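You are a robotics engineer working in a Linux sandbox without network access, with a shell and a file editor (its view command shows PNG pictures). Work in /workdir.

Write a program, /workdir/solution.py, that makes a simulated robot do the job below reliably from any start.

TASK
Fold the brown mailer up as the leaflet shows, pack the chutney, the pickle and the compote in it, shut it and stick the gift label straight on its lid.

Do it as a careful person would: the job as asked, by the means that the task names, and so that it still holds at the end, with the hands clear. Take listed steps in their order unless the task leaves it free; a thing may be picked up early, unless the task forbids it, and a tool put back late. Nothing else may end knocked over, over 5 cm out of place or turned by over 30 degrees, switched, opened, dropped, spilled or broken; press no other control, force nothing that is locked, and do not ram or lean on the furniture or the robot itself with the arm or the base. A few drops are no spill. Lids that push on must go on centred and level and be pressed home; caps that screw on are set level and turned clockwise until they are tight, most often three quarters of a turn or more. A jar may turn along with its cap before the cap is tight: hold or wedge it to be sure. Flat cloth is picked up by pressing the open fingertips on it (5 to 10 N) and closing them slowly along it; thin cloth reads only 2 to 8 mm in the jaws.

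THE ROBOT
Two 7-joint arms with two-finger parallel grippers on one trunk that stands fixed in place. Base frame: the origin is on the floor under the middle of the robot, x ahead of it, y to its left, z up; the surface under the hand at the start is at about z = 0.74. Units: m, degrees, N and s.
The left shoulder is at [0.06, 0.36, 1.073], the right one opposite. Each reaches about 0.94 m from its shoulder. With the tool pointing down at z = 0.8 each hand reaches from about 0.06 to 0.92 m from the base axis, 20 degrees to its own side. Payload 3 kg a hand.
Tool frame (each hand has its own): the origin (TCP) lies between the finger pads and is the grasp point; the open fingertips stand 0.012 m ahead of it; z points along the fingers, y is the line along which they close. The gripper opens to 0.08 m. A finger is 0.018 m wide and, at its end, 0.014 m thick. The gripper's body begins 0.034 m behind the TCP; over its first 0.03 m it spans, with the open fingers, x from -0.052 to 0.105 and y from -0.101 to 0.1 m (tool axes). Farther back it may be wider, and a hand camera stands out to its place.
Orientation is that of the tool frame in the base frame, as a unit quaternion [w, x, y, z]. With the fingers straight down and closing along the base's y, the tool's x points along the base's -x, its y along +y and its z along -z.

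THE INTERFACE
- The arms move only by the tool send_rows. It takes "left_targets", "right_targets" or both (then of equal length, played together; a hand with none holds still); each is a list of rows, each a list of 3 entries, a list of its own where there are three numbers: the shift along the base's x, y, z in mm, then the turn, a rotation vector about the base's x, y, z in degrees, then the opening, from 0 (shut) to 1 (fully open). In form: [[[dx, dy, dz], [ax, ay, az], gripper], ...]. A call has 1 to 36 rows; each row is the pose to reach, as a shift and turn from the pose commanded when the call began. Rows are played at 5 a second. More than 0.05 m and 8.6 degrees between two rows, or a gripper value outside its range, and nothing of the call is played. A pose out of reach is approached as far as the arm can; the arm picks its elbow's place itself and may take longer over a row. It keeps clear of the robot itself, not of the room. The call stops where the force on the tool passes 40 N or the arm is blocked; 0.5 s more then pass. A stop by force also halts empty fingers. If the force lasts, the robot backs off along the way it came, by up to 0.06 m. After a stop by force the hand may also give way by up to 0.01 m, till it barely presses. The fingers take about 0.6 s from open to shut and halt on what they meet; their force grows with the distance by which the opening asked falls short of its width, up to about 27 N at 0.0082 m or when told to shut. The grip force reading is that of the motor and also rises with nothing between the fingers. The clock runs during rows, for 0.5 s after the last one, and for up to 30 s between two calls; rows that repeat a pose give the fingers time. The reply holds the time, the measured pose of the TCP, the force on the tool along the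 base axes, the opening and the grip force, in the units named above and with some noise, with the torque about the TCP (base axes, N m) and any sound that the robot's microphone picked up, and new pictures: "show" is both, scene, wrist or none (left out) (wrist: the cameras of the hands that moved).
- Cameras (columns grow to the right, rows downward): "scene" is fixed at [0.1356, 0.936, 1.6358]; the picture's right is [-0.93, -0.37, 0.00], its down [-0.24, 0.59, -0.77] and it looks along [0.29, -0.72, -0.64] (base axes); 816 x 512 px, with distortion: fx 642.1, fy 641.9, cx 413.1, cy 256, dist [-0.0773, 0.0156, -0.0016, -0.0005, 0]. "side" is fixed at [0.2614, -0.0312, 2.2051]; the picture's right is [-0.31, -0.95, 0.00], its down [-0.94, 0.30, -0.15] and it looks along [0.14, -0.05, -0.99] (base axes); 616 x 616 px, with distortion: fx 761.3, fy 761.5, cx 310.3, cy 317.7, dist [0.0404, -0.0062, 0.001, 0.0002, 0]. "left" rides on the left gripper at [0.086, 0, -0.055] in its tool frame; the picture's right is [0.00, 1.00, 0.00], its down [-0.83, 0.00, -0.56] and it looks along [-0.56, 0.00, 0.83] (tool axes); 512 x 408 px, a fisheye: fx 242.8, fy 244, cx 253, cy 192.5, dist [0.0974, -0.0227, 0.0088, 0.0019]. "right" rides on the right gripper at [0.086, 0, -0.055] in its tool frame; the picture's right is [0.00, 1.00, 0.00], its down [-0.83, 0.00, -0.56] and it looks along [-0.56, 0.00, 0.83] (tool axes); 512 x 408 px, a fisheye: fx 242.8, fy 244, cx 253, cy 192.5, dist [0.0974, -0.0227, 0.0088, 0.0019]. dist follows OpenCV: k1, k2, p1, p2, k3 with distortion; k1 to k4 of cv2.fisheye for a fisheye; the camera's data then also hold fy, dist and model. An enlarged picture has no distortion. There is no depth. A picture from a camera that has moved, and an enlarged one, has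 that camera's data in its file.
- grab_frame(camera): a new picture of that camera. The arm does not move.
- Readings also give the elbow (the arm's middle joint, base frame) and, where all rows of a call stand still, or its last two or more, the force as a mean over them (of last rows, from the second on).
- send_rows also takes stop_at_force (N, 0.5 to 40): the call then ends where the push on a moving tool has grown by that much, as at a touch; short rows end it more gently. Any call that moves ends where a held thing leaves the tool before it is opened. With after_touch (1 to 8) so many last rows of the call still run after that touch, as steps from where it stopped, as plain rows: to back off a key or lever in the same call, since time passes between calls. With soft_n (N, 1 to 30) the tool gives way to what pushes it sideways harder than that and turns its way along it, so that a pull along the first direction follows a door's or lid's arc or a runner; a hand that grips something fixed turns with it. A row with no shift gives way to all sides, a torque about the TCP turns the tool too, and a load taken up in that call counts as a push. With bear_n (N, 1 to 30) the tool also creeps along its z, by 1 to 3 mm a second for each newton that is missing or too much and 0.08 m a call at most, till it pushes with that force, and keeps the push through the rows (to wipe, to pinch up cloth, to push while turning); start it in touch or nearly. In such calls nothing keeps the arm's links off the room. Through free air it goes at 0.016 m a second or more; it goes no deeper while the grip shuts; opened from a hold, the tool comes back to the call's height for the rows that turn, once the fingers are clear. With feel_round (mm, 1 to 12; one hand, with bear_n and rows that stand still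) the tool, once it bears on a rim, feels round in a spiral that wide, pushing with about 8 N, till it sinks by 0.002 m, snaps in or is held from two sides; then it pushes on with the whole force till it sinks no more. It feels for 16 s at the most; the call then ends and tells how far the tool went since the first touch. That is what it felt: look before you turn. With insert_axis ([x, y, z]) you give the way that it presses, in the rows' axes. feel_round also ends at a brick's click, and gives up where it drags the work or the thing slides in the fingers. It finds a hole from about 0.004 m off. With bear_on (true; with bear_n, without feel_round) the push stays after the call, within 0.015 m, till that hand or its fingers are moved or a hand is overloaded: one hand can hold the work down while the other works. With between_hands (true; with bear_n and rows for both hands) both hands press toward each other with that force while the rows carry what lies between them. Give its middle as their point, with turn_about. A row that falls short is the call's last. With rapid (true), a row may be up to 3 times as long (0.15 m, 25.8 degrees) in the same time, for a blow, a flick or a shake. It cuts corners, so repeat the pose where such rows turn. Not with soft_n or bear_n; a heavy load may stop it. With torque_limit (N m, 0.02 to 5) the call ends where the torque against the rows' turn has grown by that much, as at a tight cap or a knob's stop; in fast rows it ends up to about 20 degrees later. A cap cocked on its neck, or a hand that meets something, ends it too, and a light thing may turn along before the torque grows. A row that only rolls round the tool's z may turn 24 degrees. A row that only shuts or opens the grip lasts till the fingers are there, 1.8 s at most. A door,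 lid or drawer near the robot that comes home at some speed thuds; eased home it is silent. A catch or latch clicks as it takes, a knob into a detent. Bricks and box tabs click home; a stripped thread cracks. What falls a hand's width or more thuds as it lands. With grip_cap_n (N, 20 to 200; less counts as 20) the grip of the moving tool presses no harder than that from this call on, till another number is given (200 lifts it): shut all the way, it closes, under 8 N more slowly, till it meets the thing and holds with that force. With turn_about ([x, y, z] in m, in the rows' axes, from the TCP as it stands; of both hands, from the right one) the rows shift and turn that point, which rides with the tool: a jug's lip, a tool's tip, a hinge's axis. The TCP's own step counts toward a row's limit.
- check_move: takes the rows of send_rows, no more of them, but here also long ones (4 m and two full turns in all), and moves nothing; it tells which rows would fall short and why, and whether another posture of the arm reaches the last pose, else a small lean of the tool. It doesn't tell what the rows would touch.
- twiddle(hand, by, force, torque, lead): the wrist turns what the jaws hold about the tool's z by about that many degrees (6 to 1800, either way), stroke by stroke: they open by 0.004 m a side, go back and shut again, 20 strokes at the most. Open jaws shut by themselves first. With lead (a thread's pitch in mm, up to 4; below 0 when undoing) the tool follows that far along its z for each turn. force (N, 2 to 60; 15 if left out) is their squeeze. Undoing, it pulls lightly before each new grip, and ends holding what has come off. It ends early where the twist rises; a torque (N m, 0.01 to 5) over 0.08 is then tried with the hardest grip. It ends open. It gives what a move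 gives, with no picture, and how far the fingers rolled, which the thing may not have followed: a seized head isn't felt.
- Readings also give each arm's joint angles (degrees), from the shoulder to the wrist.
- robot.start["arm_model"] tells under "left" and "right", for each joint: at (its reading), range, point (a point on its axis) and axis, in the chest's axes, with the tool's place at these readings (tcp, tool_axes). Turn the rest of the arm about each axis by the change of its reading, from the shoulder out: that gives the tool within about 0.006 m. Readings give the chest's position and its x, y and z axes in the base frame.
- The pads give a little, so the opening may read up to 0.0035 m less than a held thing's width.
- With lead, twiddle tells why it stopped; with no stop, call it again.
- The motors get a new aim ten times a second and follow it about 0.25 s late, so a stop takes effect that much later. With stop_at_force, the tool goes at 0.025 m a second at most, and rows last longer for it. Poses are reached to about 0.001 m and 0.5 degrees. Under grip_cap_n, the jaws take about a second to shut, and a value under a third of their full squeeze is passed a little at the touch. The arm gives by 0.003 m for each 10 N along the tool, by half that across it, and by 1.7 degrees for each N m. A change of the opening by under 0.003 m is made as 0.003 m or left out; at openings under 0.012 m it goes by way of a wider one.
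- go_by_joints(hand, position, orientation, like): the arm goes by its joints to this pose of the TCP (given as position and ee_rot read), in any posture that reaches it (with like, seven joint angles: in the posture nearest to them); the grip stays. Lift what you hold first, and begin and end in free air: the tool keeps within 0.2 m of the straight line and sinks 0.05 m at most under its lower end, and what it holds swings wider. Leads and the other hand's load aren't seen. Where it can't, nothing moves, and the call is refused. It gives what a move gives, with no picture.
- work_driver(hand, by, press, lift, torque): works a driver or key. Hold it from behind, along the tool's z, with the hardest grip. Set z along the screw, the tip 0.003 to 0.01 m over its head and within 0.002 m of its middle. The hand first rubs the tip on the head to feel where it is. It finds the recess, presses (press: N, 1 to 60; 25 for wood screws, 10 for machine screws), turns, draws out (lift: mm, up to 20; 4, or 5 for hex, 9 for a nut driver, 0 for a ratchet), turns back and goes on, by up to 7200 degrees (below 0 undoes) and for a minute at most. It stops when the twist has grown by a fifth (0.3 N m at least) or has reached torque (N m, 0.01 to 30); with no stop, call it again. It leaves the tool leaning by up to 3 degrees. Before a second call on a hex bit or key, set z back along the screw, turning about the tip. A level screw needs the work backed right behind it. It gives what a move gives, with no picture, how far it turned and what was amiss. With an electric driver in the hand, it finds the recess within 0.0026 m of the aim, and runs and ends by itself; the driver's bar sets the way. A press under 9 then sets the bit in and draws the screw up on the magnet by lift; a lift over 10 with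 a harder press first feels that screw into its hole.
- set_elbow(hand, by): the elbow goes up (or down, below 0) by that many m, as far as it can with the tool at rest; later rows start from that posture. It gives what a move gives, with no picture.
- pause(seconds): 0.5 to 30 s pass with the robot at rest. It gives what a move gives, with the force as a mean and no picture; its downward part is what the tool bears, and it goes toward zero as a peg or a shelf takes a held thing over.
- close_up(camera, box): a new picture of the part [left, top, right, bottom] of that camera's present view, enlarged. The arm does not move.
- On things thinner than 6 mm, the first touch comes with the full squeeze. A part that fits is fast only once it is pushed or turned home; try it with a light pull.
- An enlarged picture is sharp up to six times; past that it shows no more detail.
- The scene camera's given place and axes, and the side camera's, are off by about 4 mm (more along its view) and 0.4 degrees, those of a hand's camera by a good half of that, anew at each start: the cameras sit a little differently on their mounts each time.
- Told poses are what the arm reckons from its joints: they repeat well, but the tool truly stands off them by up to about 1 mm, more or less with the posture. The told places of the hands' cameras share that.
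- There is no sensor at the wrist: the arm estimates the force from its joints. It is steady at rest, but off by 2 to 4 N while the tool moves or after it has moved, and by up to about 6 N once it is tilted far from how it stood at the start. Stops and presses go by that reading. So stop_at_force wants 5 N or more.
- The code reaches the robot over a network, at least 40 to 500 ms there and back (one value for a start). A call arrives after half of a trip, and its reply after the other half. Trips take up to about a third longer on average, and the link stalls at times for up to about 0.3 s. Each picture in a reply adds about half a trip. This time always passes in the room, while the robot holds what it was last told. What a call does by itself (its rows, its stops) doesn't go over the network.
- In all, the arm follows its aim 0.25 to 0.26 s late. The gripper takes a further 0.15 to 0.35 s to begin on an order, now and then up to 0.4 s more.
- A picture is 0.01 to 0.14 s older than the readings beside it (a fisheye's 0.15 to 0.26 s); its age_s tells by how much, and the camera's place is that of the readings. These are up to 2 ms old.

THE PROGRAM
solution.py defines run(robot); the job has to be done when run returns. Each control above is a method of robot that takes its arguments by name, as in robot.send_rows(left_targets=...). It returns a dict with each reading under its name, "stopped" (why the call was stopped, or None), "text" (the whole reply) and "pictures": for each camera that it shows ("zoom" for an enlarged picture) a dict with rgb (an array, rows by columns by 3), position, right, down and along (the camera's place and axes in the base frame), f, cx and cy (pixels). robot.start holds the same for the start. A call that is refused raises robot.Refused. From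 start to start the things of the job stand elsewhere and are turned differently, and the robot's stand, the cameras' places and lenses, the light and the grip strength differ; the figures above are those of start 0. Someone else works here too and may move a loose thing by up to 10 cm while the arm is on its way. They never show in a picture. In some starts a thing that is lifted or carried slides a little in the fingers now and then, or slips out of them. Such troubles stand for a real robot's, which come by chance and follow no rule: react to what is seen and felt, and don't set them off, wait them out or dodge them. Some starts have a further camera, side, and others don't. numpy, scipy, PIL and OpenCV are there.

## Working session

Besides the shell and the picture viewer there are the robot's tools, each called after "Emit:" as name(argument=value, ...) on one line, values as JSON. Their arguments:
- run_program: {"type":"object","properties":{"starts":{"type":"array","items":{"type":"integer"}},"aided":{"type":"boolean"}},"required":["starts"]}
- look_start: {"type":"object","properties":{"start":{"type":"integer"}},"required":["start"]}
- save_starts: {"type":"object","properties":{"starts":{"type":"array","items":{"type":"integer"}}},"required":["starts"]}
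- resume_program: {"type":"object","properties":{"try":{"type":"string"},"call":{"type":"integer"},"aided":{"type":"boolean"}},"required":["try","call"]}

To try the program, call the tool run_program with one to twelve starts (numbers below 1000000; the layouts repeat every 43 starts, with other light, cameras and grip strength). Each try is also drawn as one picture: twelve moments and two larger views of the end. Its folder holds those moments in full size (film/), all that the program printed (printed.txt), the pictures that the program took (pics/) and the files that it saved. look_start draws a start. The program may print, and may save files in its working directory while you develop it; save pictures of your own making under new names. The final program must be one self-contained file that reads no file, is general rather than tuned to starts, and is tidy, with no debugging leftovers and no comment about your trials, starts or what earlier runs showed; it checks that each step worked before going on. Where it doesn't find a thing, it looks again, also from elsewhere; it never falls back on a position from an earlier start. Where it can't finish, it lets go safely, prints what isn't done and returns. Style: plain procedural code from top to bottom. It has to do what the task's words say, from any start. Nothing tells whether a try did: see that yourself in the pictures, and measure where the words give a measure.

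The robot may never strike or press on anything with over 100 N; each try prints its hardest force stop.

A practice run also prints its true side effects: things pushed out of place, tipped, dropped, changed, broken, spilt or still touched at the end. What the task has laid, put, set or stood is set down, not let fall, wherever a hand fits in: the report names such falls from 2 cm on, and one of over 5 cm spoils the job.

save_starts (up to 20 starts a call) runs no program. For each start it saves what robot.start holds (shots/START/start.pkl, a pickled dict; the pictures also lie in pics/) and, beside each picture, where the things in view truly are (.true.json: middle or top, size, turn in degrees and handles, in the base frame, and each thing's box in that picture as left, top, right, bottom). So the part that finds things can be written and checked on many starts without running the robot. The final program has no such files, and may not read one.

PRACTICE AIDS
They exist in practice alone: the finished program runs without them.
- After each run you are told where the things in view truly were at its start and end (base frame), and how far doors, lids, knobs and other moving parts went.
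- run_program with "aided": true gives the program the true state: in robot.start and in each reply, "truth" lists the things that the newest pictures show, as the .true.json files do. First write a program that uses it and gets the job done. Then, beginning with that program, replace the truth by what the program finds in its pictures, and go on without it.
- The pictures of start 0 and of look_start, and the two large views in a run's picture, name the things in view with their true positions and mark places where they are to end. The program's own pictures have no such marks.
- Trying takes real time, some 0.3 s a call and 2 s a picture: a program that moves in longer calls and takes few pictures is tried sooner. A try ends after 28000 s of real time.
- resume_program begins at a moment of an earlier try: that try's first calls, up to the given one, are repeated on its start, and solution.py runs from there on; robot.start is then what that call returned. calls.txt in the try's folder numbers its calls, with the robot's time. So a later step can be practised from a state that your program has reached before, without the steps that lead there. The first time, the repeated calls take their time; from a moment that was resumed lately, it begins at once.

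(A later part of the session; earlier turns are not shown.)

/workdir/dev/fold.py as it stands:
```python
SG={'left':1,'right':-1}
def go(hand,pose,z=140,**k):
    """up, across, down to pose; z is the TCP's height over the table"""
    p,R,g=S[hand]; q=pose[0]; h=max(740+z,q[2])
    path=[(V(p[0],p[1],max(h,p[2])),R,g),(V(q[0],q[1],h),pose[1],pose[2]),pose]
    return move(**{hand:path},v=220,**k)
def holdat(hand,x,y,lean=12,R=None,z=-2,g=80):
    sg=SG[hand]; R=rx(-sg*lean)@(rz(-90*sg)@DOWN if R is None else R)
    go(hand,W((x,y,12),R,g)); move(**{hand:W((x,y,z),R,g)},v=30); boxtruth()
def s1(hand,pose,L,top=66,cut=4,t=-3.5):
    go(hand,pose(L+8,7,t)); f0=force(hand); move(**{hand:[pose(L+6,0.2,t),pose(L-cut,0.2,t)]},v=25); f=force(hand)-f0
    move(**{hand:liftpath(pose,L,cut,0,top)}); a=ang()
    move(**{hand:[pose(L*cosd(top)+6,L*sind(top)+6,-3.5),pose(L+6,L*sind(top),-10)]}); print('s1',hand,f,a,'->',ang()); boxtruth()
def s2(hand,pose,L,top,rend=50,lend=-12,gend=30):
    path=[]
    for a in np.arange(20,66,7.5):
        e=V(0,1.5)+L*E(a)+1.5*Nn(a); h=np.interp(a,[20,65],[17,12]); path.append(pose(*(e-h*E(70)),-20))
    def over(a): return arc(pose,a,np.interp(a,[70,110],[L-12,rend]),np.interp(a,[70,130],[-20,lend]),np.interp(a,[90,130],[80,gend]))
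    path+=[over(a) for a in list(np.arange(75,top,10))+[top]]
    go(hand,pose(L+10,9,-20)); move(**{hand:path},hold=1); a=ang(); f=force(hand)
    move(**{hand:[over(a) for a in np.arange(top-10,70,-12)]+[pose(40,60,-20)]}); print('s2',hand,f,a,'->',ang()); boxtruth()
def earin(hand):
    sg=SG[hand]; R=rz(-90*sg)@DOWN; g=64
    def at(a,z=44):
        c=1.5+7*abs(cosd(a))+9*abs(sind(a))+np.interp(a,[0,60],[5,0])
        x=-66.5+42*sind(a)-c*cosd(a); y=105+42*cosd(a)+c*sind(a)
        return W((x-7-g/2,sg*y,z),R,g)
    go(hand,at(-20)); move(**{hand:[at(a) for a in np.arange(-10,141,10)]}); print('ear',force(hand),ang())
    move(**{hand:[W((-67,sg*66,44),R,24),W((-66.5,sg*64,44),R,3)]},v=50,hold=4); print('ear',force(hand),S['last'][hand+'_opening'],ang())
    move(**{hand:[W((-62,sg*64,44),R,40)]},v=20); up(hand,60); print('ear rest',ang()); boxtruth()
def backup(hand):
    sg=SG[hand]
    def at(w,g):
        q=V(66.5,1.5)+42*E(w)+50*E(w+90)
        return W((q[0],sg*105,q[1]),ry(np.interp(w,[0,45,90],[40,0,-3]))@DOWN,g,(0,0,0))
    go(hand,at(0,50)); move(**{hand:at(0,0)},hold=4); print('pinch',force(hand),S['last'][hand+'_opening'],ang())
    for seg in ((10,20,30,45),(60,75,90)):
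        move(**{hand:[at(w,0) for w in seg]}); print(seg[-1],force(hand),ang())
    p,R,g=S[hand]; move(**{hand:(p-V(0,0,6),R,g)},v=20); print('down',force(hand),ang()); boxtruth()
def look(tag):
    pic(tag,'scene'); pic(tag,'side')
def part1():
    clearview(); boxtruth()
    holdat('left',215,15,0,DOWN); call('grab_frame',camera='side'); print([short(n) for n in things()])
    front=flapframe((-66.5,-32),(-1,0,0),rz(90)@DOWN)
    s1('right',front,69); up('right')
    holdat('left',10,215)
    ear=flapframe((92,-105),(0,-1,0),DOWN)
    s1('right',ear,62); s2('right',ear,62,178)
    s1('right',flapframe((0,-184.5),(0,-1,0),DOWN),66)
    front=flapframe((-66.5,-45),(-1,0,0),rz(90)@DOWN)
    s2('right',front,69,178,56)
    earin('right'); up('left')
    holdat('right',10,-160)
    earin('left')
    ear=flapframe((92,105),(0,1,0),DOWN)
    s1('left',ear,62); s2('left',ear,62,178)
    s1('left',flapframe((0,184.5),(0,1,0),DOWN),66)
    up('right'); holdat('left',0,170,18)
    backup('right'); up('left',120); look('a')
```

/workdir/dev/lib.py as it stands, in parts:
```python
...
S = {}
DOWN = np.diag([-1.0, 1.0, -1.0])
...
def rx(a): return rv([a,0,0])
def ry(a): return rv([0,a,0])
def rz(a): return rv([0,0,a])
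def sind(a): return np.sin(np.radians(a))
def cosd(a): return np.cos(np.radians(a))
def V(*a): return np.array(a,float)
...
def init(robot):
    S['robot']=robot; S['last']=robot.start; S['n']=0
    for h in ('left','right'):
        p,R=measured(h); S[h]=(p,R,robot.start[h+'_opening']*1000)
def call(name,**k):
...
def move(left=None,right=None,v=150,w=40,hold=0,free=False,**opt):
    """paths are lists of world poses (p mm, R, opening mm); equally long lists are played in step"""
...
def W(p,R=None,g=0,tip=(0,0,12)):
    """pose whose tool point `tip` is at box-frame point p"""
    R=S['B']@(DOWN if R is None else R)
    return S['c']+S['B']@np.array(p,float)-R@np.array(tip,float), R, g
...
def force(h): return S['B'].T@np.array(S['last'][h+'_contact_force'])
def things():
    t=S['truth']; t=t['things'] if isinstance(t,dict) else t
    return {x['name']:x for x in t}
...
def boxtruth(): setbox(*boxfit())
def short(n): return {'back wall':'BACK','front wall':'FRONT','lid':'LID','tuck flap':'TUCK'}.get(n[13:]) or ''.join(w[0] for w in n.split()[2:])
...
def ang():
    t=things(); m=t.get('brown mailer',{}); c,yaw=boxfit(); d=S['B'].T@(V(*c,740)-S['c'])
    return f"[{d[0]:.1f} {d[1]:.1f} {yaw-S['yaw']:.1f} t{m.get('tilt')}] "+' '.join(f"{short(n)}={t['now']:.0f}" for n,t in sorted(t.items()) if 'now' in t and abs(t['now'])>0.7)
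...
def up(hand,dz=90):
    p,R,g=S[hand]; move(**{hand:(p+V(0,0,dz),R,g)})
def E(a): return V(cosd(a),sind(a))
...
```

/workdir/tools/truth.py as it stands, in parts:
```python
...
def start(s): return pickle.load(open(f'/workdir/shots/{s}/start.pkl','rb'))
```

View /workdir/runs/022_start12/film.png

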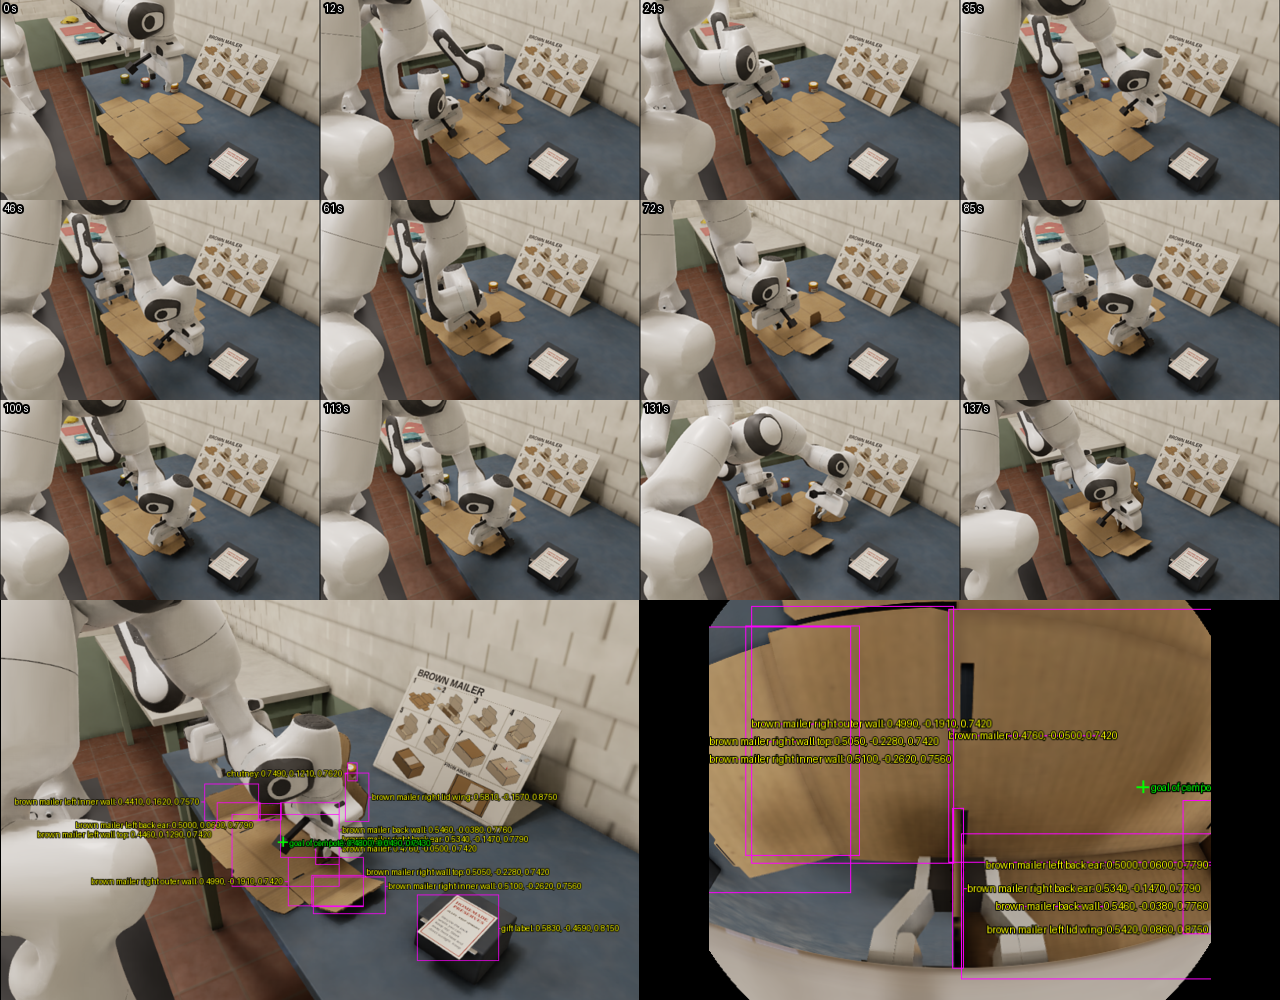

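```bash
cd /workdir && cat > tools/lg.py <<'E'
import sys,json,numpy as np
np.set_printoptions(precision=1,suppress=True,linewidth=200)
d=sys.argv[1]; a,b=int(sys.argv[2]),int(sys.argv[3])
for i,l in enumerate(open(d+'/log.jsonl')):
    if a<=i<b:
        j=json.loads(l); r=j['r']
        print(i,'t%.1f'%r['time_s'],*[f"{h[0].upper() if h+'_targets' in j['k'] else h[0]} {np.array(r[h+'_position'])*1000} {r[h+'_contact_force']}" for h in ('left','right')],r['stopped'] and 'STOP' or '')
E
python3 tools/lg.py runs/022_start12 2 8; python3 tools/lg.py runs/021_start12 3 11;  python3 tools/lg.py runs/022_start12 48 58
```

```text
2 t8.2 L [671.2  -0.5 754.8] [-4.2, 2.3, 9.5] r [ 399.6 -449.8 1100.2] [0.0, 0.5, 1.4] 
3 t12.5 l [671.5  -0.6 754.8] [-3.7, 0.4, 9.4] R [362.9 -98.6 761.3] [-0.1, 0.2, 0.9] 
4 t14.1 l [673.   -0.3 754.5] [0.3, 2.9, 8.5] R [373.7 -97.5 754.8] [-5.3, 0.2, 3.0] 
5 t17.0 l [673.2   0.3 754.8] [1.1, 2.2, 7.4] R [413.7 -90.7 814. ] [-0.2, 0.7, -0.6] 
6 t18.2 l [673.    0.2 754.8] [0.9, 1.8, 7.2] R [364.2 -98.1 822.2] [0.4, 0.6, 0.4] 
7 t19.5 l [672.7  -0.1 754.8] [0.4, 2.9, 7.1] R [363.5 -98.8 912.3] [0.3, 1.0, 0.5] 
3 t8.5 l [ 399.7  420.  1100.2] [-0.8, 0.2, -0.6] R [ 497.1 -265.4  756.7] [-5.4, 0.8, 19.6] 
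4 t11.6 L [428.6 147.5 951.6] [-1.2, 1.7, -0.2] r [ 497.1 -265.4  756.7] [-4.8, 0.9, 19.2] 
5 t13.8 L [425.9 166.4 760.2] [-0.7, 0.8, 0.5] r [ 497.1 -265.4  756.7] [-6.0, 1.4, 20.4] 
6 t15.4 L [427.  157.8 755. ] [-2.4, 9.6, 1.7] r [ 497.8 -265.9  756.8] [-1.8, -1.6, 18.9] 
7 t18.3 L [433.4 120.8 815.2] [-5.9, 7.0, 11.3] r [ 498.1 -266.7  756.7] [-0.2, -2.9, 18.5] 
8 t20.1 L [425.2 172.4 776.8] [-1.1, -0.1, -0.3] r [ 498.2 -266.7  756.7] [-1.1, -1.5, 19.0] 
9 t21.5 L [429.4 143.8 796.4] [-0.8, 0.0, -0.8] r [ 498.2 -266.7  756.7] [-2.2, -2.7, 19.1] 
10 t23.3 L [437.6  93.8 814.7] [-1.8, 3.2, 1.0] r [ 498.2 -266.7  756.7] [-2.4, -2.0, 19.4] 
48 t118.2 l [445.7 167.5 819. ] [-0.8, -0.4, -0.1] R [ 518.  -205.   839.8] [0.6, 1.1, 0.5] 
49 t123.0 L [452.5 121.4 763.9] [-0.7, 0.8, -0.5] r [ 518.1 -205.3  839.6] [0.3, 1.5, 0.0] 
50 t124.3 L [452.5 121.2 756.6] [-4.7, 2.7, 20.6] r [ 517.8 -205.4  839.8] [0.2, 1.5, 0.1] 
51 t128.3 l [452.5 121.2 756.5] [-5.1, 2.5, 21.6] R [ 607.4 -132.4  792.1] [-1.3, 1.1, 1.3] 
52 t130.7 l [452.5 121.2 756.5] [-4.8, 2.4, 21.2] R [ 606.9 -133.   792. ] [-1.6, -0.2, 3.7] 
53 t133.0 l [452.5 120.8 756.8] [-4.4, 2.7, 20.7] R [ 561.4 -142.8  807.5] [5.1, -0.7, 0.7] 
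54 t134.2 l [451.8 121.  756.7] [-5.9, 2.9, 20.6] R [ 517.8 -152.   793.5] [-1.3, -8.2, 23.8] 
55 t135.3 l [452.5 121.3 756.8] [-4.5, 2.3, 20.2] R [ 516.3 -151.   786.5] [-7.6, -6.3, 23.7] 
56 t136.7 L [452.1 121.7 869.5] [-0.3, 0.2, -0.7] r [ 517.3 -149.5  784.6] [-4.1, -3.4, 17.2] 
```

```bash
cd /workdir
cat > mk.sh <<'E'
#!/bin/bash
cd /workdir; cat dev/lib.py dev/fold.py dev/$1.py > solution.py; python3 -m py_compile solution.py
E
python3 - <<'E'
s=open('/workdir/dev/fold.py').read()
old=s[s.index('def holdat'):s.index('def s1(')]
new='''def bear(hand,n,f0):
    for _ in range(3):
        e=n-(force(hand)[2]-f0)
        if abs(e)<3: break
        p,R,g=S[hand]; move(**{hand:(p-V(0,0,np.clip(e/3,-6,6)),R,g)},v=30)
def holdat(hand,x,y,lean=12,R=None,z=-3,g=80):
    sg=SG[hand]; R=rx(-sg*lean)@(rz(-90*sg)@DOWN if R is None else R)
    go(hand,W((x,y,12),R,g)); f0=force(hand)[2]; move(**{hand:W((x,y,z),R,g)},v=30); bear(hand,28,f0); boxtruth()
def focus(x0,x1,y0,y1,cam='side'):
    c=S['robot'].start['pictures'][cam]; P=np.array([(S['c']+S['B']@V(x,y,0))/1000-c['position'] for x in (x0,x1) for y in (y0,y1)])
    z=P@c['along']; u=c['cx']+c['f']*(P@c['right'])/z; v=c['cy']+c['f']*(P@c['down'])/z
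    call('close_up',camera=cam,box=[int(u.min()),int(v.min()),int(u.max()),int(v.max())]); print([short(n) for n in things()])
'''
s=s.replace(old,new)
old=s[s.index('def backup'):s.index('def look(')]
new='''def backup(hand):
    sg=SG[hand]
    def at(w,g):
        q=V(66.5,1.5)+33*E(w)+48*E(w+90)
        return W((q[0],sg*105,q[1]),ry(55-w)@DOWN,g,(0,0,0))
    go(hand,at(0,50)); move(**{hand:at(0,0)},hold=4); print('pinch',force(hand),S['last'][hand+'_opening'],ang())
    move(**{hand:[at(w,0) for w in np.arange(7,64,7)]}); print('stroke',force(hand),ang())
    f0=force(hand)[2]
    move(**{hand:W((36,sg*105,44),ry(-6)@DOWN,9,(0,0,0))},hold=3); print('loose',force(hand),ang())
    for x,z in ((28,39),(20,34),(18,30),(18,27)):
        move(**{hand:W((x,sg*105,z),ry(-3)@DOWN,9,(0,0,0))},v=40); print('palm',z,force(hand),ang())
    p,R,g=S[hand]; move(**{hand:(p,R,0)},hold=3); print('held',force(hand),ang()); boxtruth()
'''
s=s.replace(old,new)
s=s.replace("    holdat('left',215,15,0,DOWN); call('grab_frame',camera='side'); print([short(n) for n in things()])","    focus(-130,110,-230,230); holdat('left',215,15,0,DOWN)")
s=s.replace("up('right'); holdat('left',0,170,18)\n    backup('right'); up('left',120); look('a')","up('right'); up('left',120)")
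open('/workdir/dev/fold.py','w').write(s)
E
cat > dev/e12.py <<'E'
def run(robot):
    init(robot); part1(); backup('right'); look('a')
E
./mk.sh e12
```

```text
(no output)
```

Emit:
run_program(starts=[12], aided=true)

```text
start 12: the program ran to its end; ended at 141 s after 68 calls; force stops 2, the hardest at 47 N; side effects: none; picture: runs/023_start12/film.png
truly, at the start (base frame, m): brown mailer middle [0.461, -0.05, 0.741], turned -81.0 degrees; chutney middle [0.749, 0.117, 0.762], turned -11.0 degrees; brown mailer inside top [0.465, -0.05, 0.743], turned -81.0 degrees; pickle middle [0.563, 0.342, 0.762], turned -173.0 degrees; compote middle [0.644, 0.242, 0.762], turned -111.0 degrees; gift label middle [0.583, -0.459, 0.815], turned -76.0 degrees; brown mailer left inner wall middle [0.426, 0.165, 0.742], turned to 0.0 degrees (shut 90.0, open 0.0); brown mailer left back ear middle [0.538, 0.099, 0.742], turned to 0.0 degrees (shut 90.0, open 0.0); brown mailer left wall top middle [0.432, 0.128, 0.742], turned to 0.0 degrees (shut 90.0, open 0.0); brown mailer left outer wall middle [0.438, 0.091, 0.742], turned to 0.0 degrees (shut 90.0, open 0.0); brown mailer right wall top middle [0.491, -0.229, 0.742], turned to 0.0 degrees (shut 90.0, open 0.0); brown mailer right outer wall middle [0.485, -0.191, 0.742], turned to 0.0 degrees (shut 90.0, open 0.0); brown mailer right inner wall middle [0.497, -0.265, 0.742], turned to 0.0 degrees (shut 90.0, open 0.0); brown mailer left lid wing middle [0.64, 0.104, 0.742], turned to 0.0 degrees (shut 90.0, open 0.0); brown mailer right front ear middle [0.385, -0.2, 0.741], turned to 0.0 degrees (shut 90.0, open 0.0); brown mailer right back ear middle [0.582, -0.167, 0.742], turned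 to 0.0 degrees (shut 90.0, open 0.0)
truly, at the end (base frame, m): brown mailer middle [0.537, 0.008, 0.742], turned -79.0 degrees; chutney middle [0.786, 0.184, 0.762], turned 4.0 degrees; brown mailer inside top [0.541, 0.009, 0.743], turned -79.0 degrees; pickle middle [0.563, 0.342, 0.762], turned -173.0 degrees; compote middle [0.644, 0.242, 0.762], turned -111.0 degrees; gift label middle [0.583, -0.459, 0.815], turned -76.0 degrees; brown mailer right outer wall middle [0.564, -0.132, 0.741], turned to -0.0 degrees (shut 90.0, open 0.0); brown mailer right back ear middle [0.655, -0.076, 0.772], turned to 90.7 degrees (shut 90.0, open 0.0); brown mailer right wall top middle [0.571, -0.17, 0.742], turned to 0.5 degrees (shut 90.0, open 0.0); brown mailer right front ear middle [0.485, -0.139, 0.772], turned to -3.2 degrees (shut 90.0, open 0.0); brown mailer right inner wall middle [0.578, -0.203, 0.756], turned to 25.5 degrees (shut 90.0, open 0.0); brown mailer back wall middle [0.636, 0.027, 0.742], turned to 0.0 degrees (shut 90.0, open 0.0); brown mailer front wall middle [0.46, -0.007, 0.774], turned to 70.5 degrees (shut 90.0, open 0.0); brown mailer left inner wall middle [0.496, 0.218, 0.757], turned to 27.2 degrees (shut 90.0, open 0.0); brown mailer right lid wing middle [0.758, -0.074, 0.742], turned to 1.4 degrees (shut 90.0, open 0.0); brown mailer left front ear middle [0.469, 0.101, 0.783], turned to 90.9 degrees (shut 90.0, open 0.0)
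truly, parts that move: brown mailer left inner wall turns from 90 (shut) to 0 (open) degrees: 0 at the start, 0 to 61.3 on the way, 27.2 at the end; brown mailer left back ear turns from 90 (shut) to 0 (open) degrees: 0 at the start, 0 to 172 on the way, 91 at the end; brown mailer left wall top turns from 90 (shut) to 0 (open) degrees: 0 at the start, -0.2 to 3.6 on the way, 0 at the end; brown mailer left outer wall turns from 90 (shut) to 0 (open) degrees: 0 at the start, -0.2 to 0.6 on the way, -0 at the end; brown mailer right wall top turns from 90 (shut) to 0 (open) degrees: 0 at the start, -0.1 to 4.8 on the way, 0.5 at the end; brown mailer right outer wall turns from 90 (shut) to 0 (open) degrees: 0 at the start, 0 to 1.9 on the way, -0 at the end; brown mailer right inner wall turns from 90 (shut) to 0 (open) degrees: 0 at the start, 0 to 59 on the way, 25.5 at the end; brown mailer left lid wing turns from 90 (shut) to 0 (open) degrees: 0 at the start, 0 to 0.9 on the way, 0.9 at the end
[0.1 0.0 0.0 t0] rbe=172 -> [0.1 0.0 0.0 t0] rbe=91
s1 right [-1.1 -7.5  3.3] [0.1 0.3 -0.1 t0] rbe=91 riw=59 rwt=5 -> [0.1 0.3 -0.1 t0] rbe=91 riw=26
  STOP stopped in row 18 (right hand): the force on the tool passed its limit at 47 N (the readin
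  STOP stopped in row 2 (right hand): the force on the tool passed its limit at 45 N (the reading
s2 right [-1.1  0.1  6.5] [11.6 -1.2 1.7 t0] FRONT=137 lbe=1 lfe=-4 rbe=91 rfe=-4 -> [15.1 -1.2 1.9 t0] FRONT=138 lbe=1 lfe=-5 rbe=91 rfe=-5
ear [-0.6 -0.9 -0.3] [53.9 35.4 1.2 t0] FRONT=85 lbe=1 lfe=-1 rfe=2 riw=26
ear [0.1 0.5 0.6] 0.0033 [55.5 44.8 -0.3 t0] FRONT=74 lbe=1 lfe=-1 rfe=1 riw=26
ear rest [57.1 44.6 0.0 t0] FRONT=74 lbe=1 lfe=-1 rfe=1 riw=26
ear [0.4 1.8 0.4] [3.0 -0.5 -0.4 t0] FRONT=71 lfe=132 rbe=91 rfe=-4 riw=26
ear [ 3.9 -0.2  1. ] 0.0105 [3.0 -0.6 -0.4 t1] FRONT=84 lfe=172 rbe=91 rfe=-16 riw=26 row=1
ear rest [3.0 -0.6 -0.4 t1] FRONT=72 lfe=92 rbe=91 rfe=-3 riw=26 row=1
s1 left [-0.2  9.4  1.2] [1.1 -0.3 -0.3 t0] lbe=68 lfe=91 llw=1 rbe=91 rfe=-3 riw=26 -> [1.1 -0.4 -0.3 t0] lbe=32 llw=1 rbe=91 rfe=-3 riw=26
s2 left [-4.9  5.4 11.7] [0.0 0.1 -0.0 t0] lbe=172 llw=1 rbe=91 rfe=-3 riw=26 -> [-0.0 0.0 0.0 t0] lbe=91 llw=1 rbe=91 rfe=-3 riw=26
s1 left [-1.8 14.1  3.2] [0.5 -1.6 0.0 t0] lbe=91 lfe=91 liw=61 lwt=4 rbe=91 rfe=-3 riw=26 -> [0.5 -1.6 0.0 t0] lbe=91 lfe=91 liw=27 rbe=91 rfe=-3 riw=26
  SHORT ['right hand out of reach, approached as far as the arm can: row 13 (row 13: the arm is stretched; short by 0.006 m and 5.0 degrees)']
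  SHORT ['right hand out of reach, approached as far as the arm can: row 1 (row 1: the arm is stretched; short by 0.021 m and 5.0 degrees)']
pinch [-1.8  0.6 -0.4] 0.0378 [-0.9 0.8 -0.0 t0] lfe=91 liw=27 rbe=91 rfe=-3 riw=26 rlw=1
  SHORT ['right hand out of reach, approached as far as the arm can: row 1 (row 1: the arm is stretched; short by 0.024 m and 5.0 degrees)']
stroke [-1.5  0.7  0.3] [-0.9 0.8 -0.0 t0] lfe=91 liw=27 rbe=91 rfe=-3 riw=26 rlw=1
loose [0.7 0.6 0.5] [-0.9 0.8 -0.0 t0] FRONT=70 liw=27 rbe=91 rfe=-3 riw=26 rlw=1
palm 39 [0.1 0.1 0.4] [-0.9 0.8 0.0 t0] FRONT=70 lfe=91 liw=27 rbe=91 rfe=-3 riw=26 rlw=1
palm 34 [0.5 1.3 0.5] [-0.9 0.8 0.0 t0] FRONT=70 lfe=91 liw=27 rbe=91 rfe=-3 riw=26 rlw=1
palm 30 [0.8 1.1 0.5] [-0.9 0.8 0.0 t0] FRONT=70 lfe=91 liw=27 rbe=91 rfe=-3 riw=26 rlw=1
palm 27 [0.7 0.5 0.5] [-0.9 0.8 0.0 t0] FRONT=70 lfe=91 liw=27 rbe=91 rfe=-3 riw=26 rlw=1
held [0.7 0.5 0.5] [-0.9 0.8 0.0 t0] FRONT=70 lfe=91 liw=27 rbe=91 rfe=-3 riw=26 rlw=1
```

```bash
cd /workdir
python3 - <<'E'
s=open('/workdir/dev/fold.py').read()
s=s.replace("s2('right',front,69,178,56)","s2('right',front,69,135,56)")
s=s.replace("ry(55-w)","ry(48-w)").replace("np.arange(7,64,7)","np.arange(7,57,7)")
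s=s.replace("move(**{hand:W((36,sg*105,44),ry(-6)@DOWN,9,(0,0,0))},hold=3)","move(**{hand:W((42,sg*105,46),ry(-6)@DOWN,9,(0,0,0))},hold=3)").replace("((28,39),(20,34)","((32,41),(22,35)")
s=s.replace("x=-66.5+42*sind(a)-c*cosd(a)","x=-80+42*sind(a)-c*cosd(a)").replace("W((-67,sg*66,44),R,24),W((-66.5,sg*64,44),R,3)","W((-76,sg*66,44),R,24),W((-72,sg*64,44),R,3)").replace("W((-62,sg*64,44),R,40)","W((-70,sg*64,44),R,40)")
open('/workdir/dev/fold.py','w').write(s)
E
./mk.sh e12
```

```text
(no output)
```

Emit:
run_program(starts=[12], aided=true)

```text
start 12: the program ran to its end; ended at 141 s after 67 calls; force stops 0; side effects: jam box front is still touched; picture: runs/024_start12/film.png
truly, at the start (base frame, m): brown mailer middle [0.461, -0.05, 0.741], turned -81.0 degrees; chutney middle [0.749, 0.117, 0.762], turned -11.0 degrees; brown mailer inside top [0.465, -0.05, 0.743], turned -81.0 degrees; pickle middle [0.563, 0.342, 0.762], turned -173.0 degrees; compote middle [0.644, 0.242, 0.762], turned -111.0 degrees; gift label middle [0.583, -0.459, 0.815], turned -76.0 degrees; brown mailer left inner wall middle [0.426, 0.165, 0.742], turned to 0.0 degrees (shut 90.0, open 0.0); brown mailer left back ear middle [0.538, 0.099, 0.742], turned to 0.0 degrees (shut 90.0, open 0.0); brown mailer left wall top middle [0.432, 0.128, 0.742], turned to 0.0 degrees (shut 90.0, open 0.0); brown mailer left outer wall middle [0.438, 0.091, 0.742], turned to 0.0 degrees (shut 90.0, open 0.0); brown mailer right wall top middle [0.491, -0.229, 0.742], turned to 0.0 degrees (shut 90.0, open 0.0); brown mailer right outer wall middle [0.485, -0.191, 0.742], turned to 0.0 degrees (shut 90.0, open 0.0); brown mailer right inner wall middle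 [0.497, -0.265, 0.742], turned to 0.0 degrees (shut 90.0, open 0.0); brown mailer left lid wing middle [0.64, 0.104, 0.742], turned to 0.0 degrees (shut 90.0, open 0.0); brown mailer right front ear middle [0.385, -0.2, 0.741], turned to 0.0 degrees (shut 90.0, open 0.0); brown mailer right back ear middle [0.582, -0.167, 0.742], turned to 0.0 degrees (shut 90.0, open 0.0)
truly, at the end (base frame, m): brown mailer middle [0.472, -0.051, 0.752], turned -79.0 degrees; chutney middle [0.748, 0.133, 0.762], turned -5.0 degrees; brown mailer inside top [0.476, -0.05, 0.753], turned -79.0 degrees; pickle middle [0.563, 0.342, 0.762], turned -173.0 degrees; compote middle [0.644, 0.242, 0.762], turned -111.0 degrees; gift label middle [0.583, -0.459, 0.815], turned -76.0 degrees; brown mailer right outer wall middle [0.5, -0.191, 0.752], turned to 0.2 degrees (shut 90.0, open 0.0); brown mailer right back ear middle [0.585, -0.136, 0.776], turned to 89.2 degrees (shut 90.0, open 0.0); brown mailer right wall top middle [0.507, -0.228, 0.752], turned to 0.4 degrees (shut 90.0, open 0.0); brown mailer right inner wall middle [0.516, -0.261, 0.767], turned to 25.3 degrees (shut 90.0, open 0.0); brown mailer right front ear middle [0.422, -0.198, 0.794], turned to -6.8 degrees (shut 90.0, open 0.0); brown mailer back wall middle [0.57, -0.031, 0.747], turned to 17.3 degrees (shut 90.0, open 0.0); brown mailer front wall middle [0.399, -0.065, 0.796], turned to 65.4 degrees (shut 90.0, open 0.0); brown mailer right lid wing middle [0.691, -0.133, 0.762], turned to 1.1 degrees (shut 90.0, open 0.0); brown mailer left inner wall middle [0.433, 0.16, 0.767], turned to 26.9 degrees (shut 90.0, open 0.0); brown mailer left front ear middle [0.407, 0.042, 0.803], turned to 92.8 degrees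 (shut 90.0, open 0.0)
truly, parts that move: brown mailer left inner wall turns from 90 (shut) to 0 (open) degrees: 0 at the start, -0.2 to 61.3 on the way, 26.9 at the end; brown mailer left back ear turns from 90 (shut) to 0 (open) degrees: 0 at the start, 0 to 172 on the way, 91 at the end; brown mailer left wall top turns from 90 (shut) to 0 (open) degrees: 0 at the start, -0.2 to 3.4 on the way, -0 at the end; brown mailer left outer wall turns from 90 (shut) to 0 (open) degrees: 0 at the start, -0.2 to 0.6 on the way, 0 at the end; brown mailer right wall top turns from 90 (shut) to 0 (open) degrees: 0 at the start, -0.1 to 4.7 on the way, 0.4 at the end; brown mailer right outer wall turns from 90 (shut) to 0 (open) degrees: 0 at the start, 0 to 0.3 on the way, 0.2 at the end; brown mailer right inner wall turns from 90 (shut) to 0 (open) degrees: 0 at the start, 0 to 59.7 on the way, 25.3 at the end; brown mailer left lid wing turns from 90 (shut) to 0 (open) degrees: 0 at the start, 0 to 1.2 on the way, 1.1 at the end
['', '', 'i', '', '', '', '', 'riw', 'rwt', 'rfe', 'liw']
  off left [ 0.4 -0.6 11.4] []
  off left [ 0.9 -0.8 13.8] []
s1 right [-6.3 -1.   1.2] [7.9 -1.3 0.4 t0] FRONT=60 -> [7.7 -1.3 0.4 t0] FRONT=26
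s1 right [-0.4 -7.7  2.6] [0.2 0.4 0.0 t0] rbe=65 -> [0.2 0.5 0.0 t0] rbe=30
s2 right [-5.3 -1.7 13.2] [-0.0 -0.1 0.0 t0] lbe=1 rbe=172 -> [-0.0 -0.1 0.0 t0] lbe=1 rbe=91
s1 right [-1.2 -8.7  2.6] [0.3 0.5 -0.1 t0] lbe=1 rbe=91 riw=60 rwt=5 -> [0.3 0.5 -0.1 t0] lbe=1 rbe=91 riw=26
s2 right [-1.8  0.6  6. ] [7.1 -0.6 1.5 t0] FRONT=128 lbe=1 rbe=91 -> [7.0 -0.8 1.5 t0] FRONT=64 lbe=1 rbe=91
ear [-2.5 -3.1  1.7] [3.5 1.3 0.6 t0] FRONT=122 lbe=1 lfe=-1 riw=26 rwt=1
ear [-1.6 -0.4  0.9] 0.0027 [3.5 1.3 0.6 t0] FRONT=100 lbe=1 lfe=-1 riw=26 rwt=1
ear rest [6.4 0.7 1.2 t0] FRONT=70 lbe=1 lfe=-1 rfe=1 riw=25
  off right [ 0.7 -0.2 10.1] []
ear [-0.4  2.5 -0.5] [0.8 0.0 -0.1 t0] FRONT=67 lfe=140 rbe=91 rfe=-7 riw=25
ear [3.3 3.4 0.3] 0.0102 [-0.6 -0.8 0.4 t0] FRONT=85 lfe=172 rbe=91 rfe=-14 riw=25
ear rest [-0.6 -0.8 0.4 t0] FRONT=69 lfe=94 rbe=91 rfe=-7 riw=25
s1 left [-0.8 10.5  1.7] [1.0 -0.2 -0.4 t0] lbe=68 lfe=93 llw=1 rbe=91 rfe=-7 riw=25 -> [1.1 -0.3 -0.4 t0] lbe=32 llw=1 rbe=91 rfe=-7 riw=25
s2 left [-3.9  6.4 10.8] [0.2 0.1 -0.1 t0] lbe=172 llw=1 rbe=91 rfe=-7 riw=25 -> [0.1 0.1 -0.0 t0] lbe=91 llw=1 rbe=91 rfe=-7 riw=25
s1 left [-0.4 12.9  2.2] [0.2 -1.8 0.2 t0] lbe=91 lfe=93 liw=61 lwt=3 rbe=91 rfe=-7 riw=25 -> [0.2 -1.8 0.2 t0] lbe=91 lfe=93 liw=27 rbe=91 rfe=-7 riw=25
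pinch [-1.4  0.4  0.2] 0.0027 [-0.9 -0.1 0.2 t0] liw=27 rbe=90 rfe=-7 riw=25 rlw=1
stroke [0.1 0.1 4.2] [-3.3 1.6 -0.5 t0] BACK=52 FRONT=68 liw=27 rbe=89 rfe=-7 riw=25 rlw=1
loose [-0.2  0.4  0.5] [-6.2 1.7 -1.1 t17] BACK=17 FRONT=67 lfe=93 liw=27 rbe=89 rfe=-7 riw=25 rlw=1
palm 41 [0.2 0.4 1.2] [-6.1 1.6 -1.2 t16] BACK=17 FRONT=66 lfe=93 liw=27 rbe=89 rfe=-7 riw=25 rlw=1
palm 35 [1.  0.1 0.6] [-7.7 2.0 -1.4 t12] BACK=17 FRONT=65 lfe=93 liw=27 rbe=89 rfe=-7 riw=25 rlw=1
palm 30 [-0.2 -0.4  0.4] [-8.6 1.9 -1.3 t10] BACK=17 FRONT=65 lfe=93 liw=27 rbe=89 rfe=-7 riw=25 rlw=1
palm 27 [-0.4 -0.1  0.3] [-8.6 1.9 -1.3 t9] BACK=17 FRONT=65 lfe=93 liw=27 rbe=89 rfe=-7 riw=25 rlw=1
held [-0.5 -0.2  0.3] [-8.6 1.9 -1.3 t9] BACK=17 FRONT=65 lfe=93 liw=27 rbe=89 rfe=-7 riw=25 rlw=1
```

```bash
cd /workdir; ls dev tools; cat mk.sh
```

```text
dev:
e01.py
e02.py
e03.py
e04.py
e05.py
e06.py
e07.py
e08.py
e09.py
e10.py
e11.py
e12.py
fold.py
lib.py

tools:
cam.py
lg.py
mont.py
truth.py
#!/bin/bash
cd /workdir; cat dev/lib.py dev/fold.py dev/$1.py > solution.py; python3 -m py_compile solution.py
```

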